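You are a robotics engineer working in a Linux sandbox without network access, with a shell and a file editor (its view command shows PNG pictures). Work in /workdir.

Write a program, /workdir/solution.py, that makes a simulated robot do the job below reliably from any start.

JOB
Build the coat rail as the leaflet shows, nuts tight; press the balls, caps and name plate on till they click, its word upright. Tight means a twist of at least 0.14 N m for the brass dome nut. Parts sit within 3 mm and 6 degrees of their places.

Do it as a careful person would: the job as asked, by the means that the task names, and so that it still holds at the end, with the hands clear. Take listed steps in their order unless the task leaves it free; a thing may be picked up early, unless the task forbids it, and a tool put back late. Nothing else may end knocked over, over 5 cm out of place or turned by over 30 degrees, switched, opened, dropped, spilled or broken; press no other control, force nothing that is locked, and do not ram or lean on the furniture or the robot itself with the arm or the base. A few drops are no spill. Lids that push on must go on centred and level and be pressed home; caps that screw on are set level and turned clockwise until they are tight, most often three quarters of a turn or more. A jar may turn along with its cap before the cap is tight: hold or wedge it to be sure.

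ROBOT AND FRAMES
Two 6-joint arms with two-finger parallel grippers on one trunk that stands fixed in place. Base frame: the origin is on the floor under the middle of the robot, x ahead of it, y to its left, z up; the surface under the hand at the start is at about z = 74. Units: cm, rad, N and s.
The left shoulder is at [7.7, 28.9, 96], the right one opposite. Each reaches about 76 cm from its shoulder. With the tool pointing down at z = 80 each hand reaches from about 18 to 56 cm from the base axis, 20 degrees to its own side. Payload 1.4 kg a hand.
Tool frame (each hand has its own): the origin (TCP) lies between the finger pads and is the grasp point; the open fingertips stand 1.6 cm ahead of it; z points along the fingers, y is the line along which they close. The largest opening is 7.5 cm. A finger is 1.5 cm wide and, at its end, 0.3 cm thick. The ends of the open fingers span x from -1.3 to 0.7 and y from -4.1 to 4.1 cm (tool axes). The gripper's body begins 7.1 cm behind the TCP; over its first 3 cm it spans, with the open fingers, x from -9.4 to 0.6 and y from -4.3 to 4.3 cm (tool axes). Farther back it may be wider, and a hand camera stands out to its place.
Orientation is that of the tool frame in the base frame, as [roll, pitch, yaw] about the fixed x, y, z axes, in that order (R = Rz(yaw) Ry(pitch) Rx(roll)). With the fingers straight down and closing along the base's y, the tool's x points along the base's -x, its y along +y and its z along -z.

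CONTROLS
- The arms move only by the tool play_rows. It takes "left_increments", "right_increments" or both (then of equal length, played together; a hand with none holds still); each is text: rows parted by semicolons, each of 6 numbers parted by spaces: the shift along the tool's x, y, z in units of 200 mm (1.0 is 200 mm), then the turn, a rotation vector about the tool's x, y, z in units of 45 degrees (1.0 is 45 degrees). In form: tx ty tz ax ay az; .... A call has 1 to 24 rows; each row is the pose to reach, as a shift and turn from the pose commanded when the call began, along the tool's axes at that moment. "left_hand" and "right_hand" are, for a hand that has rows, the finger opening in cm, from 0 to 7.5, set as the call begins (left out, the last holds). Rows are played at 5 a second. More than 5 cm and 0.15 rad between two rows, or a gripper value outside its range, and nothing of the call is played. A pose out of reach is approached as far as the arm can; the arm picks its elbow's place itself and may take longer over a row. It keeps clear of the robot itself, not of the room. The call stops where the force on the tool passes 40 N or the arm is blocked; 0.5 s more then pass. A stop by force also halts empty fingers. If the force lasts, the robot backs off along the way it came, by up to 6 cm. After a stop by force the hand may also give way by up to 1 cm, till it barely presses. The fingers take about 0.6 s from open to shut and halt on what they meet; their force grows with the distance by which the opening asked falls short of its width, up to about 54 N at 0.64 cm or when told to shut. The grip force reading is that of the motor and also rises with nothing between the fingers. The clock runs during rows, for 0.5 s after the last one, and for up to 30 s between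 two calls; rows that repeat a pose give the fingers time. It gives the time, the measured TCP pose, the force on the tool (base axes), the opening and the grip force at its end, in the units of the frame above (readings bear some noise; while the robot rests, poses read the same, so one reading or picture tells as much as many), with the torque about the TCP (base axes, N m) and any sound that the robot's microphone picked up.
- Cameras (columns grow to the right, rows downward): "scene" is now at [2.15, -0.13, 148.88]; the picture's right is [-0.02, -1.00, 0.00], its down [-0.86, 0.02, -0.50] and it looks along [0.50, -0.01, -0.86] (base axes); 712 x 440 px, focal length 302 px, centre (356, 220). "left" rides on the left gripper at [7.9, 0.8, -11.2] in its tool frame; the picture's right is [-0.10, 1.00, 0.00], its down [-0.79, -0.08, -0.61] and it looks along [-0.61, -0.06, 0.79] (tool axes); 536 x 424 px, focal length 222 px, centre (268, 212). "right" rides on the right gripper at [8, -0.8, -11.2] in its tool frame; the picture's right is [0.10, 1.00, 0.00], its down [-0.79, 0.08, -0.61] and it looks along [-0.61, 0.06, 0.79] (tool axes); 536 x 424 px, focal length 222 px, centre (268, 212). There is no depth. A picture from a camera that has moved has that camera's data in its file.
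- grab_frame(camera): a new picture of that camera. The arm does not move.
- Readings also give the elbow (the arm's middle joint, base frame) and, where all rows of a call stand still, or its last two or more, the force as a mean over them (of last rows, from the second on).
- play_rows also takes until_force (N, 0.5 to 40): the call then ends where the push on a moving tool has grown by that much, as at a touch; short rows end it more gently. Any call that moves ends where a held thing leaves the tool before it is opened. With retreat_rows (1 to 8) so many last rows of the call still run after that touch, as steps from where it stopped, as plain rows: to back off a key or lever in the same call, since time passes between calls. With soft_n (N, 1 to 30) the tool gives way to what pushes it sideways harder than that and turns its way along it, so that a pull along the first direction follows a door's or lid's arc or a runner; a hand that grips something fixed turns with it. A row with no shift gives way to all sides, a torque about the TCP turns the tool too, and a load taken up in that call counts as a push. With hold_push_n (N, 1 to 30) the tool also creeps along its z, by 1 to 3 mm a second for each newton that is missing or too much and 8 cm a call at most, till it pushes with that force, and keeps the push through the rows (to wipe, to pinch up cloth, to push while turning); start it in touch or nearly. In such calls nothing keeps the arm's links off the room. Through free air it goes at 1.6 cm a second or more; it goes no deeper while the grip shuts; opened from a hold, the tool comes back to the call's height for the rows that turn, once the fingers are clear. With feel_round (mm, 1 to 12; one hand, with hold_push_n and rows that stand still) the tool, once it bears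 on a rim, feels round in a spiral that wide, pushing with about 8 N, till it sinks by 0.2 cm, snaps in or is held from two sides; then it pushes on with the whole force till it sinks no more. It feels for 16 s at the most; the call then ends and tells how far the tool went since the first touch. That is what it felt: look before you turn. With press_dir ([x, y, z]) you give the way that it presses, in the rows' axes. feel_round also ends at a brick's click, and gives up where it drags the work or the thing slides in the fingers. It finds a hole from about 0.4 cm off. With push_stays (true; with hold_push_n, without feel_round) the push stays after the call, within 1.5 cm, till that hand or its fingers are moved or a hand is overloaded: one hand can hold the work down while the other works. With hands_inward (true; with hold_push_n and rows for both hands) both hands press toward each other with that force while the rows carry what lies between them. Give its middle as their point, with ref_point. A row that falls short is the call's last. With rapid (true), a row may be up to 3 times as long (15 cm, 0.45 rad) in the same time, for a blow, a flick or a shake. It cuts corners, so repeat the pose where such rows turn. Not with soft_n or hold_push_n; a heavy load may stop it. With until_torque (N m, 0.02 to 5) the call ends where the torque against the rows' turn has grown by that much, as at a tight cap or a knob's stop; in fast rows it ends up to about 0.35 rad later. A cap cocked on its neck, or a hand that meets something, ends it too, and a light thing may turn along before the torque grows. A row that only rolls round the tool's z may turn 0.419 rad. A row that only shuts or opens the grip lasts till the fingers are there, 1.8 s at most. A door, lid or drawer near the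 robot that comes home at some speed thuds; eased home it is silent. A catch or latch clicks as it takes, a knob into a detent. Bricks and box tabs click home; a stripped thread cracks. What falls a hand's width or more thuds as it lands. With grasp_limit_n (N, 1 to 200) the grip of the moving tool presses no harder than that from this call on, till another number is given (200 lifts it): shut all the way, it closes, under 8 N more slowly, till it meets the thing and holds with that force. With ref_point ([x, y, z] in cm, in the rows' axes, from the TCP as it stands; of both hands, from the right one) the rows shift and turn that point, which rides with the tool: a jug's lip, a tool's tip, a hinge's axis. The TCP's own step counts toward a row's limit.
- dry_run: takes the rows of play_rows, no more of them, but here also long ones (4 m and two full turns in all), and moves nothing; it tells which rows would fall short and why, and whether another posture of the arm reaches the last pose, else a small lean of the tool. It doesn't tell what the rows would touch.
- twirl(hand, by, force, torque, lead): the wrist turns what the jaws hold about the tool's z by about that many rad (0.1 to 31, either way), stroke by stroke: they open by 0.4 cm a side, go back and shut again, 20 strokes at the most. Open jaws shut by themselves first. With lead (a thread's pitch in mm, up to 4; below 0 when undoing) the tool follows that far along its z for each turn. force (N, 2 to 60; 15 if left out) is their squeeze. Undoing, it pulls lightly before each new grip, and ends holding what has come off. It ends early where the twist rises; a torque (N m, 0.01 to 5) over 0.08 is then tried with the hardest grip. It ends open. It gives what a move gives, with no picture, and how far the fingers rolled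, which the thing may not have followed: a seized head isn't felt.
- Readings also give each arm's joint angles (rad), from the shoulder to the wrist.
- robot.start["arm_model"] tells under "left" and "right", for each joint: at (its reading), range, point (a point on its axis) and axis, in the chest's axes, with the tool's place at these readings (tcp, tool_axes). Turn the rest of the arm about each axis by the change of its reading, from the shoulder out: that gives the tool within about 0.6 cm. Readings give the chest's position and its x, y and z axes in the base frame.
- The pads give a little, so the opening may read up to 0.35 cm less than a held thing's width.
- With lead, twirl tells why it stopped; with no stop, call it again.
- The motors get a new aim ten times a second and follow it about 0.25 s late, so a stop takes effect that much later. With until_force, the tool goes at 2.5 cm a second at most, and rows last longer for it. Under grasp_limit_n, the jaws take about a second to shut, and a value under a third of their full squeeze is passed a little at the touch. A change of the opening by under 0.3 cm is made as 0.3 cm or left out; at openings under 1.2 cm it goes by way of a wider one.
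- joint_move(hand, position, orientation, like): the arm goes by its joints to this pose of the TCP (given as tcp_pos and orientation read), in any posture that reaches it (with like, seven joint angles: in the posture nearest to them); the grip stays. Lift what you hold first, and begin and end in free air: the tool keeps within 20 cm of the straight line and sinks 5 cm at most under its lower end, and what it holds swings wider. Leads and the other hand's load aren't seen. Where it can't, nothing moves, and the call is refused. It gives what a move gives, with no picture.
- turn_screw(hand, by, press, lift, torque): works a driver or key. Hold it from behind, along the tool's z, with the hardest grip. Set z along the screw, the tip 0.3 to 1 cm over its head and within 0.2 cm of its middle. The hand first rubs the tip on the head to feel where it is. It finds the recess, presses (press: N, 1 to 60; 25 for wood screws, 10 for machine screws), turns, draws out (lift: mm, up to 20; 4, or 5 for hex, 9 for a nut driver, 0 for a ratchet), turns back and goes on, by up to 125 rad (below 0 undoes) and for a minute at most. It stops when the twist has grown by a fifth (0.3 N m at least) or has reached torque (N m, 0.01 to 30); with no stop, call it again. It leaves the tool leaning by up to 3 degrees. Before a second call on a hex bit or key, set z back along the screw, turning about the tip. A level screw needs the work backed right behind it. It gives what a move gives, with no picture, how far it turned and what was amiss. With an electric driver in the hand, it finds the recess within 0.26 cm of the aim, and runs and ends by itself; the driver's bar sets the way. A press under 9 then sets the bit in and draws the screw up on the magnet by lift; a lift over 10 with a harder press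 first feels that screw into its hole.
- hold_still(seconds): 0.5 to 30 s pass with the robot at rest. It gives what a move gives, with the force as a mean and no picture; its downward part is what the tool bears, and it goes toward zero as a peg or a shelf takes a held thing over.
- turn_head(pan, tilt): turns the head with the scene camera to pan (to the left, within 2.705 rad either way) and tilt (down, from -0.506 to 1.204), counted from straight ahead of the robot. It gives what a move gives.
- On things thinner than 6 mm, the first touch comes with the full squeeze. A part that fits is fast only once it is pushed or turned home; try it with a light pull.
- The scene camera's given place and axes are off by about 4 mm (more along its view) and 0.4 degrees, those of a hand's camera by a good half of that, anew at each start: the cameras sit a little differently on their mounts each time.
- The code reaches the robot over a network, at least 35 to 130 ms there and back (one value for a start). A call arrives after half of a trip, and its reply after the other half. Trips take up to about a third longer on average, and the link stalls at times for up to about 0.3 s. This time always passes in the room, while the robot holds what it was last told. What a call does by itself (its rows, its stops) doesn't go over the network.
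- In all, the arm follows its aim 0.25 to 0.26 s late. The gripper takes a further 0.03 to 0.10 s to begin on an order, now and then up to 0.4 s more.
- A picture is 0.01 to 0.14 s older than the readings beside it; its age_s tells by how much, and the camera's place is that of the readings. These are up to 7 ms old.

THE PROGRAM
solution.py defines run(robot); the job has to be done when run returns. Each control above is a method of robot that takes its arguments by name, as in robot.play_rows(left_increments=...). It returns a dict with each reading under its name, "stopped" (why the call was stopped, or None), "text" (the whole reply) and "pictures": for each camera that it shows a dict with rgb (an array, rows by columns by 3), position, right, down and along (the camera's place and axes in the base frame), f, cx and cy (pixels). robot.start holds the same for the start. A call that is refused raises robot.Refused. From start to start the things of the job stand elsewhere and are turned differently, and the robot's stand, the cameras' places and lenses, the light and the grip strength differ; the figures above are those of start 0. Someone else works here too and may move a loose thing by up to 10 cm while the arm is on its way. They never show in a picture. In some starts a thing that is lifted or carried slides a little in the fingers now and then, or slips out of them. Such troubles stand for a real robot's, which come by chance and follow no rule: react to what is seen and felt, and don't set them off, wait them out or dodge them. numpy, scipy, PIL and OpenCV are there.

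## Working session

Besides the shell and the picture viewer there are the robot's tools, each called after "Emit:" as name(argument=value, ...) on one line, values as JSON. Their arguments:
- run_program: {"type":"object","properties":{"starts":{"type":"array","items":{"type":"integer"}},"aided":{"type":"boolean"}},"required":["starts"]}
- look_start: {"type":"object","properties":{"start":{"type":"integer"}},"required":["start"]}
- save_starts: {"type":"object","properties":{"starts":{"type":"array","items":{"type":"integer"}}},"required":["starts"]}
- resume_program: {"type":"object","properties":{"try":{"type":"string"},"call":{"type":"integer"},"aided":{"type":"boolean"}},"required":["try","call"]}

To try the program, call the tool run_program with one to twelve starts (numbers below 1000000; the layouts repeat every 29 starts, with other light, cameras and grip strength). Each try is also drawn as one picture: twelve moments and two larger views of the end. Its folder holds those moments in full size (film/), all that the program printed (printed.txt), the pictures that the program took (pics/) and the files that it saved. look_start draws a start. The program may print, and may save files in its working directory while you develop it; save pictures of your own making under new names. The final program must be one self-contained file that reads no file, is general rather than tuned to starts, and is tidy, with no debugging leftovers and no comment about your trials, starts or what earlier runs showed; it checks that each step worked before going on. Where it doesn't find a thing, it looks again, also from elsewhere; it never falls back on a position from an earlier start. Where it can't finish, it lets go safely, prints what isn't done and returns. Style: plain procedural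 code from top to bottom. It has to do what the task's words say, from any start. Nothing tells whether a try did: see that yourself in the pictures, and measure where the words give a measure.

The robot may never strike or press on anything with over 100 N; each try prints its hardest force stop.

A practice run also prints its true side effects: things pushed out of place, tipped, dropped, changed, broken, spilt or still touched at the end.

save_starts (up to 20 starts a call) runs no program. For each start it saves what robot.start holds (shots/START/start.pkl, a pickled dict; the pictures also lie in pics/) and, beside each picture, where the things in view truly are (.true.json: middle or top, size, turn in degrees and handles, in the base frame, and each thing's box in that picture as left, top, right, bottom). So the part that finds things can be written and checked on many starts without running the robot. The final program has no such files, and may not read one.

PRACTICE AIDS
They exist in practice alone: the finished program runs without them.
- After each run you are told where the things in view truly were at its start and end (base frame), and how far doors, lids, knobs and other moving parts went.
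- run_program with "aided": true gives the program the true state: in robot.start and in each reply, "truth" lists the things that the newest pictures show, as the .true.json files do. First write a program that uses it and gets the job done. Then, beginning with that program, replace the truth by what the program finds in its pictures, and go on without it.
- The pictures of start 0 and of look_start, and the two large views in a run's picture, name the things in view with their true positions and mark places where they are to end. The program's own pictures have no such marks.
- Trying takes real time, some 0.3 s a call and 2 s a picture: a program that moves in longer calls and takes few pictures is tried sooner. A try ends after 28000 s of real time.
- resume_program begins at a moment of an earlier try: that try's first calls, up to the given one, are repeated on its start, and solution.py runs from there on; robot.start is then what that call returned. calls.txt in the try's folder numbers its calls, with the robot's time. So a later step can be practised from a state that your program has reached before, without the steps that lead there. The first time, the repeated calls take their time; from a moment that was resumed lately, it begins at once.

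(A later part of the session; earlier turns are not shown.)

```bash
cd /workdir/dev; cat m2_vision.py m3_calib.py m4_colour.py m5_fit.py
```

```text
# ---------------------------------------------------------------- pictures

GRIPPER_OUTLINE = np.array([[90, 424], [78, 285], [190, 166], [350, 166], [480, 295], [460, 424]])


def head_pose(view, error):
    return pose(view.given[:3, 3] + error[:3], turn(error[3:]) @ view.given[:3, :3])


def grab(camera):
    """A new picture with its camera's true pose."""
    picture = W.robot.grab_frame(camera=camera)["pictures"][camera]
    view = SimpleNamespace(camera=camera, rgb=picture["rgb"], f=picture["f"], swivel=0.0,
                           centre=np.array([picture["cx"], picture["cy"]]) - 0.5)
    if camera == "scene":
        axes = Rotation.from_matrix(np.c_[picture["right"], picture["down"], picture["along"]])
        view.given = pose(picture["position"], axes.as_matrix())
        view.pose = head_pose(view, W.head_error)
        view.arms = [[arm_base(hand), W.reply[hand + "_elbow"], *apply(tool(hand), [-HAND - WRIST * UP, -HAND / 3])]
                     for hand in SIDE]
    else:
        view.q, view.gap = motors(camera), gap(camera)
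        view.tool = true_pose(camera, view.q)
        view.pose = view.tool @ mount(camera)
    return view


def project(view, points):
    """Pixel places of points; those behind the camera land far outside."""
    local = (np.asarray(points, float) - view.pose[:3, 3]) @ view.pose[:3, :3]
    depth = local[..., 2:]
    return np.where(depth > 1, local[..., :2] / np.maximum(depth, 1) * view.f + view.centre, -999.0)


def rays(view, pixels):
    flat = (np.asarray(pixels, float) - view.centre) / view.f
    return unit(flat @ view.pose[:3, :2].T + view.pose[:3, 2])


def at_height(view, pixels, z):
    """Where the rays of these pixels meet a level plane."""
    ray, origin = rays(view, pixels), view.pose[:3, 3]
    return origin + ray * ((z - origin[2]) / np.minimum(ray[..., 2], -1e-3))[..., None]


def sample(image, pixels, method=cv2.INTER_LINEAR):
    """The image's values at these pixel places, 0 outside it."""
    pixels = np.asarray(pixels, np.float32)
    if not pixels.size:
        return np.zeros(pixels.shape[:-1] + image.shape[2:], image.dtype)
    values = cv2.remap(image, pixels.reshape(-1, pixels.shape[-2], 2), None, method)
    return values.reshape(pixels.shape[:-1] + image.shape[2:])


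def level_grid(frame, half_x, half_y, step):
    """Points of a frame's xy plane, with x along the rows and y along the columns."""
    x, y = np.meshgrid(np.arange(-half_x, half_x + step / 2, step),
                       np.arange(-half_y, half_y + step / 2, step), indexing="ij")
    return frame[:3, 3] + x[..., None] * frame[:3, 0] + y[..., None] * frame[:3, 1]


def unhidden(view):
    """Mask of the pixels that the hand's own gripper cannot cover."""
    mask = np.ones(view.rgb.shape[:2], np.uint8)
    if view.camera != "scene":
        cv2.fillPoly(mask, [GRIPPER_OUTLINE], 0)
    return mask


# ------------------------------------------------------------- calibration

# How large an arm's errors may be.
ARM_SPREAD = [0.006] * 3 + [0.06] * 3 + [0.22] * 3 + [0.003] * 3 + [1.2, 0.5, 0.4, 0.006, 0.006]
SHARED = 2 * len(ARM_SPREAD)


def table_features(view, sift):
    """Features of a picture, found where it is redrawn as if seen from above."""
    origin = view.pose[:3, 3]
    if view.camera == "scene":
        grid = level_grid(pose([W.rail[0, 3] - 4, W.rail[1, 3] - 10, TABLE + 1]), 22, 44, 0.1)
    else:
        ahead = unit(view.pose[:3, 2] * [1, 1, 0])
        grid = level_grid(pose(np.r_[origin[:2] + 8 * ahead[:2], TABLE + 1]), 26, 26, 0.1)
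    pixels = project(view, grid)
    flat = sample(cv2.cvtColor(view.rgb, cv2.COLOR_RGB2GRAY), pixels, cv2.INTER_CUBIC)
    steep = np.linalg.norm((grid - origin)[..., :2], axis=-1) < 1.9 * (origin[2] - TABLE)
    mask = cv2.erode(sample(unhidden(view), pixels, cv2.INTER_NEAREST) * steep, np.ones((9, 9), np.uint8))
    found = {k.pt: k for k in sift.detect(flat, mask) if 2.2 < k.size < 20}
    found = sorted(found.values(), key=lambda k: -k.response)[:600]
    if len(found) < 10:
        return None
    for k in found:
        k.angle = 0
    found, marks = sift.compute(flat, found)
    places = grid[0, 0] + np.array([(k.pt[1], k.pt[0], 0) for k in found]) * 0.1
    return SimpleNamespace(places=places, flat=(project(view, places) - view.centre) / view.f,
                           marks=np.sqrt(marks / (marks.sum(1, keepdims=True) + 1)))


def feature_tracks(features):
    """Groups of (picture, feature) that show one and the same spot."""
    parent = {}

    def root(key):
        while parent.setdefault(key, key) != key:
            key = parent[key]
        return key

    for i, a in enumerate(features):
        for j, b in enumerate(features[:i]):
            if a is None or b is None:
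                continue
            likeness = a.marks @ b.marks.T
            for axis in (0, 1):
                likeness *= np.abs(a.places[:, None, axis] - b.places[:, axis]) < 5
            mine, theirs = np.arange(len(likeness)), likeness.argmax(1)
            best = likeness[mine, theirs]
            good = (likeness.argmax(0)[theirs] == mine) & (best > 0.9)
            likeness[mine, theirs] = 0
            good &= 1 - best < 0.6 * (1 - likeness.max(1))
            if good.sum() < 12:
                continue
            mine, theirs = mine[good], theirs[good]
            _, fits = cv2.findEssentialMat(a.flat[mine], b.flat[theirs], np.eye(3), cv2.USAC_FAST, 0.99, 0.004, 200)
            if fits is not None and fits.sum() >= 10:
                for m, t in zip(mine[fits[:, 0] > 0], theirs[fits[:, 0] > 0]):
                    parent[root((i, m))] = root((j, t))
    groups = {}
    for key in list(parent):
        groups.setdefault(root(key), []).append(key)
    return [g for g in groups.values() if 3 <= len(g) == len({i for i, _ in g})]


def camera_poses(views, x):
    """The cameras' poses for the unknowns x: both arms' errors, then six for each picture."""
    own = x[SHARED:].reshape(-1, 6)
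    poses = np.zeros((len(views), 4, 4))
    for hand, errors in zip(SIDE, x[:SHARED].reshape(2, -1)):
        mine = [i for i, v in enumerate(views) if v.camera == hand]
        q = np.array([views[i].q for i in mine]) + own[mine]
        poses[mine] = true_pose(hand, q, errors) @ mount(hand, errors)
    poses[0] = head_pose(views[0], own[0])
    return poses


def pose_slopes(views, x):
    """How every camera shifts and turns with each unknown."""
    poses, n = camera_poses(views, x), len(views)
    slopes = np.zeros((n, 6, len(x)))
    for j in range(SHARED + 6):
        which = np.full(n, j) if j < SHARED else np.arange(j, len(x), 6)
        nudged = x.copy()
        nudged[which] += 1e-5
        moved = camera_poses(views, nudged)
        spin = turn_of(moved[:, :3, :3] @ np.swapaxes(poses[:, :3, :3], 1, 2))
        slopes[np.arange(n), :, which] = np.c_[moved[:, :3, 3] - poses[:, :3, 3], spin] / 1e-5
    return poses, slopes.reshape(6 * n, -1)


def adjust_bundle(views):
    """Finds the errors of the arms and the head from pictures of the table.

    The first picture is the head's.  Returns whether both hands' pictures agree well."""
    sift = cv2.SIFT_create(contrastThreshold=0.008, edgeThreshold=8)
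    features = [table_features(view, sift) for view in views]
    tracks = feature_tracks(features)
    if len(tracks) < 60:
        return False
    shot = np.array([i for track in tracks for i, _ in track])
    spot = np.array([k for k, track in enumerate(tracks) for _ in track])
    seen = np.array([features[i].flat[m] for track in tracks for i, m in track])
    points = np.array([np.mean([features[i].places[m] for i, m in track], 0) for track in tracks])
    focal = np.array([v.f for v in views])[shot, None]
    n = 6 * len(views)
    play_in_gears = np.array([0.002, 0.0005, 0.0005, 0.0008, 0.0008, 0.0008])
    x = np.r_[W.errors["left"], W.errors["right"], W.head_error, np.zeros(n - 6)]
    rows = np.repeat(np.arange(2 * len(shot)), 9)
    columns = np.repeat(np.c_[shot[:, None] * 6 + np.arange(6), n + spot[:, None] * 3 + np.arange(3)], 2, 0)
    for step in range(24):
        poses, slopes = pose_slopes(views, x)
        reach = points[spot] - poses[shot, :3, 3]
        local = np.einsum("nji,nj->ni", poses[shot, :3, :3], reach)
        flat = local[:, :2] / local[:, 2:]
        miss = (flat - seen) * focal
        size = np.linalg.norm(miss, axis=1)
        weight = (1 + (size / max(0.4, 20 * 0.6 ** step)) ** 2) ** -0.5 / 0.3
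        by_point = np.concatenate([np.broadcast_to(np.eye(2), (len(shot), 2, 2)), -flat[..., None]], 2)
        by_point = (by_point * (focal / local[:, 2:])[..., None]) @ np.swapaxes(poses[shot, :3, :3], 1, 2)
        blocks = np.concatenate([-by_point, np.cross(by_point, reach[:, None]), by_point], 2)
        jacobian = sparse.csr_matrix(((blocks * weight[:, None, None]).ravel(), (rows, columns.ravel())))
        # Spots on bare surfaces are held to their known heights, the others only loosely.
        if step % 8 == 0:
            views[0].pose = poses[0]
            heights = bare_height(views[0], points)
        bare = np.isfinite(heights)
        off = (points[:, 2:] - np.where(bare, heights, TABLE + 1)[:, None]) * UP
        hold = np.full(points.shape, 1e-2)
        hold[:, 2] = np.where(bare, 1 / (0.08 ** 2 + 2 * off[:, 2] ** 2), 0.05)
        normal = (jacobian.T @ jacobian + sparse.diags(np.r_[np.zeros(n), hold.ravel()])).tocsr()
        pull = jacobian.T @ (miss * weight[:, None]).ravel() + np.r_[np.zeros(n), (hold * off).ravel()]
        cross, inner = normal[:n, n:], normal[n:, n:].tobsr((3, 3))
        inner.data = np.linalg.inv(inner.data)
        reduced = (normal[:n, :n] - cross @ inner @ cross.T).toarray()
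        # A picture that disagrees with its readings is tied to them less.
        odd = np.linalg.norm(x[SHARED + 6:].reshape(-1, 6) / play_in_gears, axis=1) * (step > 7)
        own_spread = np.outer(np.maximum(odd / 2.5, 1), play_in_gears)
        stiffness = np.r_[ARM_SPREAD * 2, [0.4] * 3, [0.007] * 3, own_spread.ravel()] ** -2.0
        change = -np.linalg.solve(slopes.T @ reduced @ slopes + np.diag(stiffness),
                                  slopes.T @ (pull[:n] - cross @ (inner @ pull[n:])) + stiffness * x)
        x = x + change
        points = points - (inner @ (pull[n:] + cross.T @ (slopes @ change))).reshape(-1, 3)
    W.errors = dict(zip(SIDE, x[:SHARED].reshape(2, -1)))
    W.head_error = x[SHARED:SHARED + 6]
    for view, t in zip(views, camera_poses(views, x)):
        view.pose = t
    counts = np.bincount(shot[size < 1], minlength=len(views))
    note("bundle", len(tracks), [(int((heights == h).sum()), np.median(off[heights == h, 2]).round(2)) for h in np.unique(heights[bare])], counts, np.median(size), W.errors, W.head_error); D.x = x
    return all(sum(c >= 15 for v, c in zip(views, counts) if v.camera == hand) >= 9 for hand in SIDE)


# ----------------------------------------------------------------- colours

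PLATES = ("red", "yellow", "green", "blue")


def ramp(x, low, high):
    return np.clip((x - low) / (high - low), 0, 1)


def table_colour(view):
    """The picture's colour of the grey table top."""
    centre = [48, 10, TABLE] if view.camera == "scene" else view.pose[:3, 3] * [1, 1, 0] + [5, 0, TABLE]
    pixels = project(view, level_grid(pose(centre), 20, 45, 0.7))
    seen = sample(unhidden(view), pixels, cv2.INTER_NEAREST) > 0
    rgb = sample(view.rgb, pixels)[seen].astype(float)
    top = rgb.max(1)
    return np.median(rgb[(top - rgb.min(1) < 0.22 * top) & (top > 65) & (top < 175)], 0)


def balanced(view):
    """The picture with white as neutral and the table's brightness as 1."""
    return (view.rgb / (table_colour(view) * [1.075, 1.03, 1])).astype(np.float32)


def likeness(kind, rgb):
    """How well balanced colours suit a material, from 0 to 1."""
    hue, strength, value = np.moveaxis(cv2.cvtColor(rgb.reshape(1, -1, 3), cv2.COLOR_RGB2HSV).reshape(rgb.shape), -1, 0)
    if kind == "table":
        return ramp(strength, 0.2, 0.14) * ramp(np.abs(value - 1), 0.35, 0.25) * ramp(rgb[..., 2] - rgb[..., 0], 0, 0.03)
    if kind in ("ball", "name"):
        return ramp(strength, 0.2, 0.1) * ramp(value, 1.15, 1.4)
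    if kind == "china":
        warm = ramp(rgb[..., 0] - rgb[..., 2], -0.01, 0.04) * ramp(value, 0.55, 0.8)
        return ramp(strength, 0.3, 0.2) * np.maximum(warm, ramp(value, 1.15, 1.4))
    if kind == "steel":
        return ramp(strength, 0.3, 0.18) * ramp(value, 0.3, 0.5)
    if kind == "hook":
        return ramp(value, 0.7, 0.35) * ramp(strength * value, 0.2, 0.12)
    middle, width, least = {"wood": (31, 6, 0.12), "nut": (44, 10, 0.2), "cap": (18, 9, 0.3), "red": (0, 12, 0.25),
                            "yellow": (44, 8, 0.25), "green": (126, 40, 0.2), "blue": (217, 25, 0.3)}[kind]
    return ramp(np.abs((hue - middle + 180) % 360 - 180), width + 1.5, width - 1.5) * ramp(strength, least, least + 0.1)


# -------------------------------------------------------- fitting outlines

def contour(view, shape, t, spacing=2.0):
    """Spots on a shape's outline: its own points there, their pixels and the outward normals.

    Corners with a fourth number 0 mark an edge that does not show."""
    points, normals, edges = [shape[0][:0]], [np.zeros((0, 2))], []
    for piece in shape:
        pixels = project(view, apply(t, piece[:, :3]))
        if pixels.min() < -300 or pixels.max() > 1000:
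            continue
        order = cv2.convexHull(pixels.astype(np.float32), returnPoints=False)[:, 0]
        order = np.r_[order, order[0]]
        sides = np.diff(pixels[order], axis=0)
        ends = np.r_[0, np.cumsum(np.hypot(*sides.T) + 1e-9)]
        at = np.arange(0.5, ends[-1] / spacing) * spacing
        k = np.searchsorted(ends, at) - 1
        share = ((at - ends[k]) / (ends[k + 1] - ends[k]))[:, None]
        outward = unit(sides @ [[0, -1], [1, 0]])
        points.append(piece[order[k]] * (1 - share) + piece[order[k + 1]] * share)
        normals.append(outward[k])
        edges.append((outward, (outward * pixels[order[:-1]]).sum(1)))
    points, normals = np.concatenate(points), np.concatenate(normals)
    pixels = project(view, apply(t, points[:, :3]))
    keep = sample(view.free, pixels, cv2.INTER_NEAREST) > 0
    if points.shape[1] == 4:
        points, keep = points[:, :3], keep & (points[:, 3] > 0.15)
    for outward, limit in edges if len(edges) > 1 else []:
        keep &= ((pixels + 0.7 * normals) @ outward.T - limit).max(1) > 0
    return points[keep], pixels[keep], normals[keep]


def paint(view, shape, t, margin=0):
    """Mask of the pixels that a shape covers."""
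    mask = np.zeros(view.rgb.shape[:2], np.uint8)
    for piece in shape:
        pixels = project(view, apply(t, piece))
        if pixels.min() > -900:
            cv2.fillConvexPoly(mask, cv2.convexHull(np.round(pixels).astype(np.int32)), 1)
    return cv2.dilate(mask, np.ones((2 * margin + 1,) * 2, np.uint8))


def prepare(view):
    """Adds the balanced colours, and the mask of what the robot leaves free."""
    view.colours = balanced(view)
    view.free = np.pad(np.ones(np.subtract(view.rgb.shape[:2], 6), np.uint8), 3)
    if view.camera != "scene":
        view.free &= 1 - paint(view, finger_shape(view.gap), view.tool, 3)
    else:
        cube = slab(4.5, 4.5, -4.5, 4.5, 4)
        links = [np.r_[cube + a, cube + b] for joints in view.arms for a, b in zip(joints, joints[1:])]
        view.free &= 1 - paint(view, links, np.eye(4))
    return view


def edge_scores(view, material, pixels, normals, reach):
    """How much each offset along the normals looks like the material's border, from 0 to 1."""
    n = int(2 * reach)
    colours = sample(view.colours, pixels[:, None] + np.arange(-n - 6, n + 7)[:, None] / 2 * normals[:, None])
    tones = colours @ np.array([[0.3, 1.2, -1.5], [0.4, 0, 3], [0.3, -1.2, -1.5]], np.float32)
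    step = np.linalg.norm(tones[:, 8:-4] - tones[:, 4:-8], axis=-1)
    step = (step / (0.1 + cv2.dilate(step, np.ones((1, 9))))) ** 2
    like = cv2.blur(likeness(material, colours), (3, 1))
    inside, outside = like[:, 2:-10], like[:, 10:-2]
    return np.arange(-n, n + 1) / 2, step * np.clip(0.25 + 0.75 * inside - 0.5 * outside, 0, 1).astype(np.float32)


def fit(views, models, t, spread, reaches=(6, 3, 2.5), axes=np.eye(3), slack=0.002):
    """Moves a pose till its models' outlines lie on the pictures' edges.

    models lists (material, shape); spread is how far the pose may be off along
    and about the axes.  The first joint's backlash lets each picture be off by
    the angle slack; the angle found is noted as its swivel.  Returns the pose and
    how well it fits in each picture."""
    middle = apply(t, np.concatenate([piece[:, :3] for _, shape in models for piece in shape]).mean(0))
    stiffness = np.r_[spread, np.full(len(views), slack + 1e-6)] ** -2.0
    x = np.zeros(len(stiffness))

    def moved(swivel=0.0, pivot=np.zeros(3)):
        own = pose(middle + axes @ x[:3], turn(axes @ x[3:6])) @ shifted(t, -middle)
        return pose(pivot, rot(2, -swivel)) @ shifted(own, -pivot)

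    for reach in reaches:
        slopes, scores, owners = [], [], []
        for i, view in enumerate(views):
            pivot = arm_base(view.camera) if view.camera in SIDE else np.zeros(3)
            now = moved(x[6 + i], pivot)
            for material, shape in models:
                points, pixels, normals = contour(view, shape, now)
                if len(points):
                    points = apply(now, points)
                    depth = (points - view.pose[:3, 3]) @ view.pose[:3, 2]
                    slope = np.c_[normals * view.f, -((pixels - view.centre) * normals).sum(1)]
                    slope = slope @ view.pose[:3, :3].T / depth[:, None]
                    swivel = np.outer(np.cross(slope, points - pivot)[:, 2], np.eye(len(views))[i])
                    slopes.append(np.c_[slope @ axes, np.cross(points - middle, slope) @ axes, swivel])
                    offsets, score = edge_scores(view, material, pixels, normals, reach)
                    scores.append(score)
                    owners += [i] * len(score)
        if not slopes:
            return t, np.zeros(len(views))
        slopes, scores, change = np.concatenate(slopes), np.concatenate(scores), 0 * x
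        for blur in np.geomspace(reach / 2, max(reach / 6, 0.7), 10):
            weights = scores * np.exp(-0.5 * ((offsets - (slopes @ change)[:, None]) / blur) ** 2) / blur
            change = np.linalg.solve(slopes.T * weights.sum(1) @ slopes + np.diag(stiffness),
                                     slopes.T @ (weights @ offsets) - stiffness * x)
        x = x + change
    for view, swivel in zip(views, x[6:]):
        view.swivel = swivel
    found = sample(scores, np.c_[2 * (slopes @ change - offsets[0]), np.arange(len(scores))])
    return moved(), np.bincount(owners, found, len(views)) / (np.bincount(owners, minlength=len(views)) + 5)
```

```bash
cd /workdir/dev; cat m6_scene.py m7_space.py
```

```text
# ---------------------------------------------------- the table's fixtures

def box_kernel(half, yaw, step, rim=1.0):
    """Weights that give the mean over a turned rectangle, less that over a rim round it."""
    n = int((np.hypot(*half) + 1.5 * rim) / step)
    out = (np.abs(np.moveaxis(np.mgrid[-n:n + 1, -n:n + 1], 0, -1) * step @ rot(2, yaw)[:2, :2]) - half).max(-1)
    inside = ramp(out, step / 2, -step / 2)
    around = ramp(out, rim + step / 2, rim - step / 2) - inside
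    return (inside / inside.sum() - 0.6 * around / around.sum()).astype(np.float32)


def find_rectangle(image, grid, half, yaws):
    """The pose of the rectangle that an image on a level grid shows best."""
    best = (0.4, None)
    for yaw in np.radians(yaws):
        scores = cv2.filter2D(image.astype(np.float32), -1, box_kernel(half, yaw, grid[1, 0, 0] - grid[0, 0, 0]))
        if scores.max() > best[0]:
            best = scores.max(), pose(grid.reshape(-1, 3)[scores.argmax()], rot(2, yaw))
    if best[1] is None:
        raise Trouble("the rail, the rack or the peg board is not to be seen")
    return best[1]


def within(points, frame, half):
    """Whether points lie over a rectangle."""
    return (np.abs(apply(inverse(frame), points)[..., :2]) < half).all(-1)


def on_table(points, margin=0.0):
    return within(points, W.table, np.subtract(TOP, margin))


def find_table(view):
    """The table top's frame, from its front and right edges."""
    table = likeness("table", view.colours)

    def border(grid):
        share = sample(table, project(view, grid)).mean(1)
        rise = share[5:] - share[:-5]
        return rise.max(), grid[rise.argmax() + 2].mean(0)

    yaws = rot(2, np.radians(np.arange(-12, 12.1, 0.5)))
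    fronts = [border(level_grid(pose([26, 10, TABLE], axes), 14, 55, 0.4)) for axes in yaws]
    best = np.argmax([rise for rise, _ in fronts])
    front = pose(fronts[best][1], yaws[best])
    corner = border(level_grid(front @ pose([58, -72, 0], rot(2, np.pi / 2)), 22, 20, 0.4))[1]
    return front @ pose([TOP[0], apply(inverse(front), corner)[1] + TOP[1], 0])


def find_leaflet(view):
    """The frame of the leaflet's lower edge."""
    paper = cv2.blur(likeness("name", view.colours) * np.minimum(view.colours[..., 1], 2), (3, 3))
    places = level_grid(shifted(W.rail @ pose([24, 0, 0]), (TABLE - RAIL_TOP) * UP), 14, 20, 1.0).reshape(-1, 3)
    share = np.linspace(0.03, 0.97, 25)[:, None, None]
    border = (SHEET * share + np.roll(SHEET, 1, 0) * (1 - share)).reshape(-1, 3) - SHEET.mean(0)
    best = (-1, None)
    for axes in rot(2, np.radians(np.arange(-35, 36, 2))):
        inner, outer = (sample(paper, project(view, places[:, None] + (border * k + SHEET.mean(0)) @ axes.T))
                        for k in (0.955, 1.045))
        scores = (inner - outer).mean(1)
        if scores.max() > best[0]:
            best = scores.max(), pose(places[scores.argmax()], axes)
    return fit([view], [("name", [SHEET])], best[1], [1, 1, 0.1, 0.003, 0.02, 0.05], slack=0)[0]


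def read_leaflet(view):
    """The plates' colours in the order in which step 2 sets them on the rail, from the left."""
    across, up = np.meshgrid(np.linspace(0.35, 0.65, 90), np.linspace(0.67, 0.79, 30))
    points = SHEET[0] + across[..., None] * (SHEET[1] - SHEET[0]) + up[..., None] * (SHEET[3] - SHEET[0])
    colours = sample(view.colours, project(view, apply(W.leaflet, points)))
    place = {}
    for colour in PLATES:
        like = cv2.GaussianBlur(likeness(colour, colours) * np.ptp(colours, axis=2), (0, 0), 2)
        if like.max() < 0.1:
            raise Trouble("the leaflet cannot be read")
        place[colour] = like.max(0).argmax()
    return sorted(place, key=place.get)


def find_fixtures(view):
    W.table = find_table(view)
    grid = level_grid(pose([50, 15, 75.2]), 38, 70, 0.4)
    colours = sample(view.colours, project(view, grid))
    wood = likeness("wood", colours) * on_table(grid, 1)
    W.rail = find_rectangle(wood, grid, JIG, np.arange(-20, 21, 1.5))
    wood *= ~within(grid, W.rail, np.add(JIG, 0.6))
    W.board = find_rectangle(wood, grid, BOARD, np.arange(-90, 90, 3))
    plates = np.max([likeness(colour, colours) for colour in PLATES], 0)
    wood = np.maximum(wood, plates) * ~within(grid, W.board, np.add(BOARD, 0.6)) * (grid[..., 0] < W.rail[0, 3])
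    W.rack = find_rectangle(wood * on_table(grid, 1), grid, RACK, np.arange(-30, 31, 1.5))
    for name, half, top, low in (("rail", JIG, RAIL_TOP, 74.6), ("board", BOARD, 74.9, 74.9), ("rack", RACK, 74.6, 74.6)):
        t = shifted(getattr(W, name), (top - 75.2) * UP)
        model = [("wood", [slab(*half, TABLE - top, low - top)])]
        setattr(W, name, fit([view], model, t, [0.5, 0.5, 1e-3, 1e-4, 1e-4, 0.03], (3, 2), slack=0)[0])
    W.leaflet = find_leaflet(view)


def bare_height(view, points):
    """The height of the table, rail or peg board about these points, if the head sees nothing else there."""
    heights = np.full(len(points), np.nan)
    for material, top, where in (("table", TABLE, on_table(points, 1)), ("wood", 74.9, within(points, W.board, (10, 7.5))),
                                 ("wood", RAIL_TOP, within(points, W.rail, (4.2, 20.3)))):
        bare = cv2.erode((likeness(material, cv2.blur(view.colours, (3, 3))) > 0.5).astype(np.uint8), np.ones((7, 7)))
        heights[where & (sample(bare, project(view, points), cv2.INTER_NEAREST) > 0)] = top
    return heights


# ------------------------------------------------------------- loose parts

def material(part):
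    return part.colour or part.kind


def floor_under(kind, point):
    """The height of what a part at this place most likely rests on."""
    for frame, half, top in ((W.rail, (5, 21), RAIL_TOP), (W.rail, JIG, 74.6),
                             (W.board, BOARD, 75.7 if kind == "cap" else 74.9),
                             (W.rack, RACK, 75.5 if kind == "plate" else 74.6)):
        if within(point, frame, half):
            return top
    return TABLE


def resting(kind, axes, place):
    """The pose of a part that is turned so, with its middle over a place and its lowest point at that height."""
    lowest = (np.concatenate(SHAPES[kind]) @ axes[..., 2, :, None]).min((-2, -1))
    return pose(place - axes @ MIDDLE[kind] * [1, 1, 0] - lowest[..., None] * UP, axes)


def match(sights, kind, t, span, rise=0.0):
    """The score and pose, shifted by up to span and rise, whose outline best parts a material from the rest.

    sights lists pictures, each with its map of that material."""
    middle = apply(t, MIDDLE[kind])
    scales = [view.f / max((middle - view.pose[:3, 3]) @ view.pose[:3, 2], 1) for view, _ in sights]
    step = max(0.12 if span < 1.5 and not rise else 0.25, 0.6 / max(scales))
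    places = level_grid(pose(middle), span, span, step).reshape(-1, 1, 3)
    places = (places + np.arange(-rise, rise + step / 2, step)[:, None] * UP).reshape(-1, 3)
    scores = np.zeros(len(places))
    for (view, like), scale in zip(sights, scales):
        _, pixels, normals = contour(view, SHAPES[kind], t, max(0.35 * scale, 1.5))
        if len(pixels) >= 8:
            pixels = pixels + (project(view, places) - project(view, middle))[:, None]
            depth = max(0.25 * scale, 1.1) * normals
            scores += (sample(like, pixels - depth) - 0.8 * sample(like, pixels + depth)).mean(1) / len(sights)
    return scores.max(), shifted(t, places[scores.argmax()] - middle)


def search(sights, kind, pixel, span):
    """The score and pose of the resting part that best suits pictures, near a pixel of the first."""
    best, view = (0, None), sights[0][0]
    floor = floor_under(kind, at_height(view, pixel, TABLE + 1.5))
    yaws = np.radians([0] if kind in ROUND else np.arange(0, 360 if kind == "hook" else 180, 12))
    for rest in RESTS[kind][:3 if kind == "hook" else 1]:
        if best[0] < 0.7:
            rise = apply(resting(kind, rest, np.zeros(3)), MIDDLE[kind])[2]
            place = at_height(view, pixel, floor + rise) - rise * UP
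            for yaw in yaws:
                score, t = match(sights, kind, resting(kind, rot(2, yaw) @ rest, place), span)
                best = (score, t) if score > best[0] else best
    return best


def likeness_map(view, name):
    """Where a picture shows a material, leaving out the leaflet and what is off the table, far off or fitted."""
    like = likeness(name, view.colours)
    if name in ("ball", "name"):
        shade = cv2.blur(cv2.erode(view.colours[..., 1], np.ones((3, 3))), (31, 31))
        like *= ramp(view.colours[..., 1] / (shade + 1e-3), 1.05, 1.25)
    if name == "name":
        size = int(0.9 * view.f / (view.pose[2, 3] - TABLE)) | 1
        like = cv2.morphologyEx(like, cv2.MORPH_CLOSE, cv2.getStructuringElement(cv2.MORPH_ELLIPSE, (size, size)))
    ground = at_height(view, np.dstack(np.indices(like.shape)[::-1]), TABLE)
    like *= view.free * on_table(ground, 0.7) * (1 - paint(view, [SHEET], W.leaflet, 2))
    like *= np.hypot(ground[..., 0] - 6, np.abs(ground[..., 1]) - 30) < 88
    for part in W.fitted:
        if material(part) == name or (name, material(part)) in (("nut", "yellow"), ("cap", "red"), ("ball", "name")):
            like *= 1 - paint(view, SHAPES[part.kind], part.pose, 2)
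    return like.astype(np.float32)


def find_all(view, kind, colour, taken):
    """The parts of a kind that a picture shows, the surest first; taken masks what other parts explain."""
    like = likeness_map(view, colour or kind) * (1 - taken)
    scale = view.f / (view.pose[2, 3] - TABLE) * 0.8
    seeds, parts = cv2.GaussianBlur(like, (0, 0), scale * (0.5 if kind in ROUND else 1.1)), []
    for _ in range(14):
        pixel = np.array(np.unravel_index(seeds.argmax(), seeds.shape)[::-1])
        if seeds.max() < (0.2 if kind == "hook" else 0.35):
            break
        score, t = search([(view, like)], kind, pixel, 1.0 if kind in ROUND else 3.0)
        cv2.circle(seeds, pixel, int(scale * (1.3 if kind in ROUND else 2.5)), 0, -1)
        if score > 0.35:
            if not any(one.kind == kind and np.linalg.norm((one.pose - t)[:2, 3]) < 1.5 for one in W.mirages):
                parts.append(SimpleNamespace(kind=kind, colour=colour, pose=t, score=score))
            free = 1 - paint(view, SHAPES[kind], t)
            like, seeds = like * free, seeds * cv2.erode(free, np.ones((3, 3)))
    return sorted(parts, key=lambda part: -part.score)


COUNTS = {"plate": 1, "name": 1, "hook": 4, "ball": 4, "nut": 4, "cap": 2}


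def find_parts(view):
    """The loose parts that a picture shows."""
    parts, taken = [], np.zeros(view.free.shape, np.uint8)
    for kind, count in COUNTS.items():
        for colour in PLATES if kind == "plate" else [None]:
            missing = count - sum(material(part) == (colour or kind) for part in W.fitted)
            found = find_all(view, kind, colour, taken)[:missing] if missing else []
            parts += found
            for part in found:
                if material(part) in ("yellow", "name"):
                    taken |= paint(view, SHAPES[kind], part.pose, 1)
    return parts


# ------------------------------------------------- keeping clear of things

def boxes_of(shape, t, rounded=0.0):
    """Boxes round a shape's pieces: frame, half sizes and the radius of the edges."""
    halves = [np.ptp(piece, axis=0) / 2 for piece in shape]
    return [(t @ pose(piece.min(0) + half), half, rounded * half.min()) for piece, half in zip(shape, halves)]


def part_boxes(parts, *but):
    return [box for part in parts if not any(part is one for one in but)
            for box in boxes_of(SHAPES[part.kind], part.pose, 0.8)]


def fixed_boxes():
    boxes = [box for name, shape in FIXTURES.items() for box in boxes_of(shape, getattr(W, name))]
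    boxes += boxes_of([slab(1.5, 21.5, 0, 30.5, at=(0.7, 0, 0))], W.leaflet @ pose(axes=rot(1, np.pi / 6)))
    return boxes + boxes_of(BODY, np.eye(4)) + part_boxes(W.fitted)


def obstacles(*but):
    return fixed_boxes() + part_boxes(W.parts, *but)


def hand_balls(opening):
    """Spheres (x, y, z, radius) that fill the fingers, the gripper's body, the wrist and the camera."""
    balls = []
    for z in (1.5, 1.1, 0.6, 0, -0.8, -1.7, -2.8, -4, -5.3):
        least, thick = (np.interp(-z, -FINGER[:, 0], FINGER[:, k]) for k in (1, 2))
        n = int((FINGER_EDGE - least - thick) / max(thick, 0.6)) + 2
        balls += [(x, side * (opening + thick) / 2, z, thick / 2) for side in (1, -1)
                  for x in np.linspace(least + thick / 2, FINGER_EDGE - thick / 2, n)]
    balls += [(x, y, -7.6, 1.6) for x in (-7.9, -5.5, -3.1, -0.8) for y in (-2.9, -1, 1, 2.9)]
    balls += [(-4.4, 0, z, 3.6) for z in (-11, -15, -19, -23)] + [(x, 0, -11.7, 1.1) for x in (0, 2, 4, 6)]
    return np.array(balls + [(8.4, 0, -11.6, 2.0)])


def part_balls(kind, t):
    """Spheres along a part's surface."""
    points = np.concatenate(SHAPES[kind])
    points = points[np.unique(np.round(points / 0.8), axis=0, return_index=True)[1]]
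    if kind in ("plate", "name"):
        points = np.concatenate([MIDDLE[kind] + (points - MIDDLE[kind]) * [a, b, 1] for a in (1, 0.4) for b in (1, 0.4)])
    return np.c_[apply(t, points), np.zeros(len(points))]


def clearance(t, balls, boxes, most=2.0):
    """How far spheres that ride on poses stay from the boxes, up to a most."""
    points = apply(t, balls[:, :3]).reshape(-1, 3)
    radii = np.tile(balls[:, 3], len(points) // len(balls))
    least = np.full(len(points), most)
    order = np.argsort(points[:, 2] - radii)
    points, radii = points[order], radii[order]
    low, high = points.min(0) - radii.max(), points.max(0) + radii.max()
    for frame, half, radius in boxes:
        middle, reach = frame[:3, 3], np.abs(frame[:3, :3]) @ half + most
        if (middle + reach > low).all() and (middle - reach < high).all():
            n = np.searchsorted(points[:, 2] - radii, middle[2] + reach[2])
            near = np.flatnonzero((np.abs(points[:n, 0] - middle[0]) < reach[0] + radii[:n])
                                  & (np.abs(points[:n, 1] - middle[1]) < reach[1] + radii[:n]))
            out = np.abs((points[near] - middle) @ frame[:3, :3]) - half + radius
            far = np.linalg.norm(np.maximum(out, 0), axis=1) + np.minimum(out.max(1), 0) - radius - radii[near]
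            least[order[near]] = np.minimum(least[order[near]], far)
    return least.reshape(t.shape[:-2] + (-1,)).min(-1)


def carried_balls(hand, opening=None):
    """The spheres of a hand and of what it holds."""
    balls = hand_balls(gap(hand) if opening is None else opening)
    if W.held and W.held.hand == hand:
        balls = np.r_[balls, part_balls(W.held.kind, W.held.in_hand)]
    return balls


# --------------------------------------------------------------- travelling

def other(hand):
    return "right" if hand == "left" else "left"


def reach_room(hand, t):
    """How far the joints are from their ends at these poses; below 0 is out of reach or near the other hand."""
    apart = np.linalg.norm((t - parking(other(hand)))[..., :2, 3], axis=-1)
    return np.where(apart > 20, joint_room(motors_for(hand, t)), -1)


def in_reach(hand, t, room=0.05):
    return reach_room(hand, t) > room


def joint_path(hand, corners, step, spin):
    """True poses along straight ways in the joints, spaced evenly in time."""
    fine = np.concatenate([np.linspace(a, b, 30, endpoint=False) for a, b in zip(corners, corners[1:])] + [corners[-1:]])
    shifts, turns = steps_between(true_pose(hand, fine))
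    time = np.r_[0, np.cumsum(np.maximum(shifts / step, turns / spin) + 1e-9)]
    paces = np.arange(int(time[-1]) + 3)
    paces = np.minimum(np.minimum(0.5 + 0.5 * paces, 0.2 + 0.35 * paces[::-1]), 1)
    at = np.cumsum(paces) / paces.sum() * time[-1]
    return true_pose(hand, np.stack([np.interp(at, time, joint) for joint in fine.T], 1))


def raised(hand, t, by):
    """Joint angles with the tool that much higher, and drawn in or out as far as the reach requires."""
    outward = unit((t[:3, 3] - arm_base(hand)) * [1, 1, 0])
    q = motors_for(hand, shifted(t, by * UP + np.outer([0, -0.25, 0.25, -0.5, 0.5, -1, 1, -1.5], by * outward)))
    return q[np.argmax(joint_room(q) > 0)] if (joint_room(q) > 0).any() else motors_for(hand, t)


def route(hand, target, balls, boxes):
    """The joint corners of the lowest way that keeps clear of the boxes, and by how much it does."""
    start, best = aimed(hand), (-np.inf, None)
    ends = np.minimum(clearance(np.array([start, target]), balls, boxes) - 0.25, 1.3)
    heights = np.array([start[2, 3], target[2, 3]])
    for level in [0, *(heights.min() + np.array([1.5, 3, 5, 7, 9, 12, 16, 20, 25]))]:
        rises = np.maximum(level - heights, 0)
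        corners = np.array([motors_for(hand, start), raised(hand, start, rises[0]),
                            raised(hand, target, rises[1]), motors_for(hand, target)])
        path = joint_path(hand, corners, 0.8, 0.06)
        away = [np.linalg.norm(path[:, :3, 3] - end[:3, 3], axis=1) for end in (start, target)]
        needed = np.minimum(np.minimum(ends[0] + 0.1 * away[0], ends[1] + 0.1 * away[1]), 1.3)
        spare = (clearance(path, balls, boxes) - needed).min()
        if spare > best[0] + 0.05:
            best = spare, corners
        if spare > 0:
            break
    return best[1], best[0]


def travel(hand, target, opening=None):
    """Takes a hand to a pose over and round whatever is in the way."""
    if not in_reach(hand, target, 0):
        raise Trouble("a place is out of reach")
    if W.working != hand:
        park()
        W.working = hand
    corners, spare = route(hand, target, carried_balls(hand, opening), obstacles())
    if spare < -1.2:
        raise Trouble("there is no clear way")
    path = joint_path(hand, corners, 3.0 if W.held else 4.5, 0.14)
    if not play(hand, np.r_[path, path[-1:]], opening):
        raise Trouble("the arm was stopped on its way")


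def park():
    if W.working:
        travel(W.working, parking(W.working))
    W.working = None


def viewpoints(hand, point, count, opening=None, facing=None):
    """Tool poses from which a hand's camera has close, free and well spread views of a point."""
    outward = np.arctan2(*(point - arm_base(hand))[1::-1])
    yaw, pitch, back = np.meshgrid(np.linspace(-1.5, 1.5, 11), np.linspace(-0.5, 1.1, 9), [6, 8, 11, 14, 18], indexing="ij")
    t = pose(point, pointing(outward + yaw.ravel(), pitch.ravel())) @ pose(np.outer(back, [-0.35, 0, -1]))
    t = t[in_reach(hand, t)]
    boxes = obstacles()
    t = t[clearance(t, carried_balls(hand, opening), boxes) > 1.5] if len(t) else t
    if not len(t):
        raise Trouble("a place cannot be looked at")
    eyes = (t @ mount(hand))[:, :3, 3] - point
    sights = pose(point + unit(eyes)[:, None] * np.arange(2, 12, 0.7)[:, None])
    hidden = clearance(sights, np.zeros((1, 4)), boxes).min(1) < 0.4
    cost = np.linalg.norm(eyes, axis=1) / 8 + 3 * hidden + 6 * ramp(unit(eyes)[:, 2], 0.5, 0.1)
    q, last, chosen = motors_for(hand, t), motors(hand), []
    for _ in range(count):
        apart = np.arccos(np.clip(unit(eyes) @ unit(eyes[chosen]).T, -1, 1)).min(1, initial=0.9)
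        chosen.append(np.argmin(cost + 0.3 * np.abs(q - last).max(1) - 4 * apart))
        last = q[chosen[-1]]
    return t[chosen]


def look_round(hand, point, count, opening=None):
    views = []
    for t in viewpoints(hand, point, count, opening):
        travel(hand, t, opening)
        views.append(prepare(grab(hand)))
    return views


def look_from_head():
    park()
    return prepare(grab("scene"))


def calibration_tour(hand, rng):
    """Poses of all kinds from which a hand's camera sees the fixtures."""
    spots = [apply(W.rail, [-2, y * SIDE[hand], 0]) for y in (15, 5, -5)]
    spots += [W.rack[:3, 3], apply(W.rack, [0, 9, 0])] if hand == "left" else [W.board[:3, 3]] * 2
    boxes, poses, n = obstacles(), [], 500
    for k, roll in enumerate(np.linspace(-1.7, 1.7, 16)):
        spot = spots[3 * k % 5]
        outward = np.arctan2(*(spot - arm_base(hand))[1::-1])
        axes = pointing(outward, rng.uniform(-0.3, 0.8, n), rng.uniform(-0.35, 0.35, n)) @ rot(2, roll)
        camera = pose(axes=axes) @ MOUNT[hand]
        ray = unit(camera[:, :3, 2] - 0.5 * camera[:, :3, 1])
        t = pose(spot + rng.normal(size=(n, 3)) * [2, 2, 0] - ray * rng.uniform(19, 28, (n, 1)) - camera[:, :3, 3], axes)
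        t = t[in_reach(hand, t, 0.1) & (t[:, 2, 3] > 84) & (ray[:, 2] < -0.7)][:40]
        poses += list(t[clearance(t, hand_balls(7.5) + [0, 0, 0, 2.5], boxes) > 1.9][:1]) if len(t) else []
    return poses


def calibrate():
    """Finds the fixtures and the parts, and the errors of the arms and the head."""
    for hand in SIDE:
        play(hand, joint_path(hand, np.array([motors(hand), motors_for(hand, parking(hand))]), 4.5, 0.14))
    W.reply = W.robot.turn_head(pan=0.25, tilt=1.0)
    W.reply = W.robot.hold_still(seconds=0.5)
    views = [look_from_head()]
    find_fixtures(views[0])
    W.parts = find_parts(views[0])
    rng = np.random.default_rng(0)
    for _ in range(3):
        for hand in SIDE:
            for t in calibration_tour(hand, rng):
                travel(hand, t)
                views.append(grab(hand))
        if adjust_bundle(views):
            find_fixtures(views[0])
            W.parts = find_parts(views[0])
            return
    raise Trouble("the arms could not be calibrated")
```

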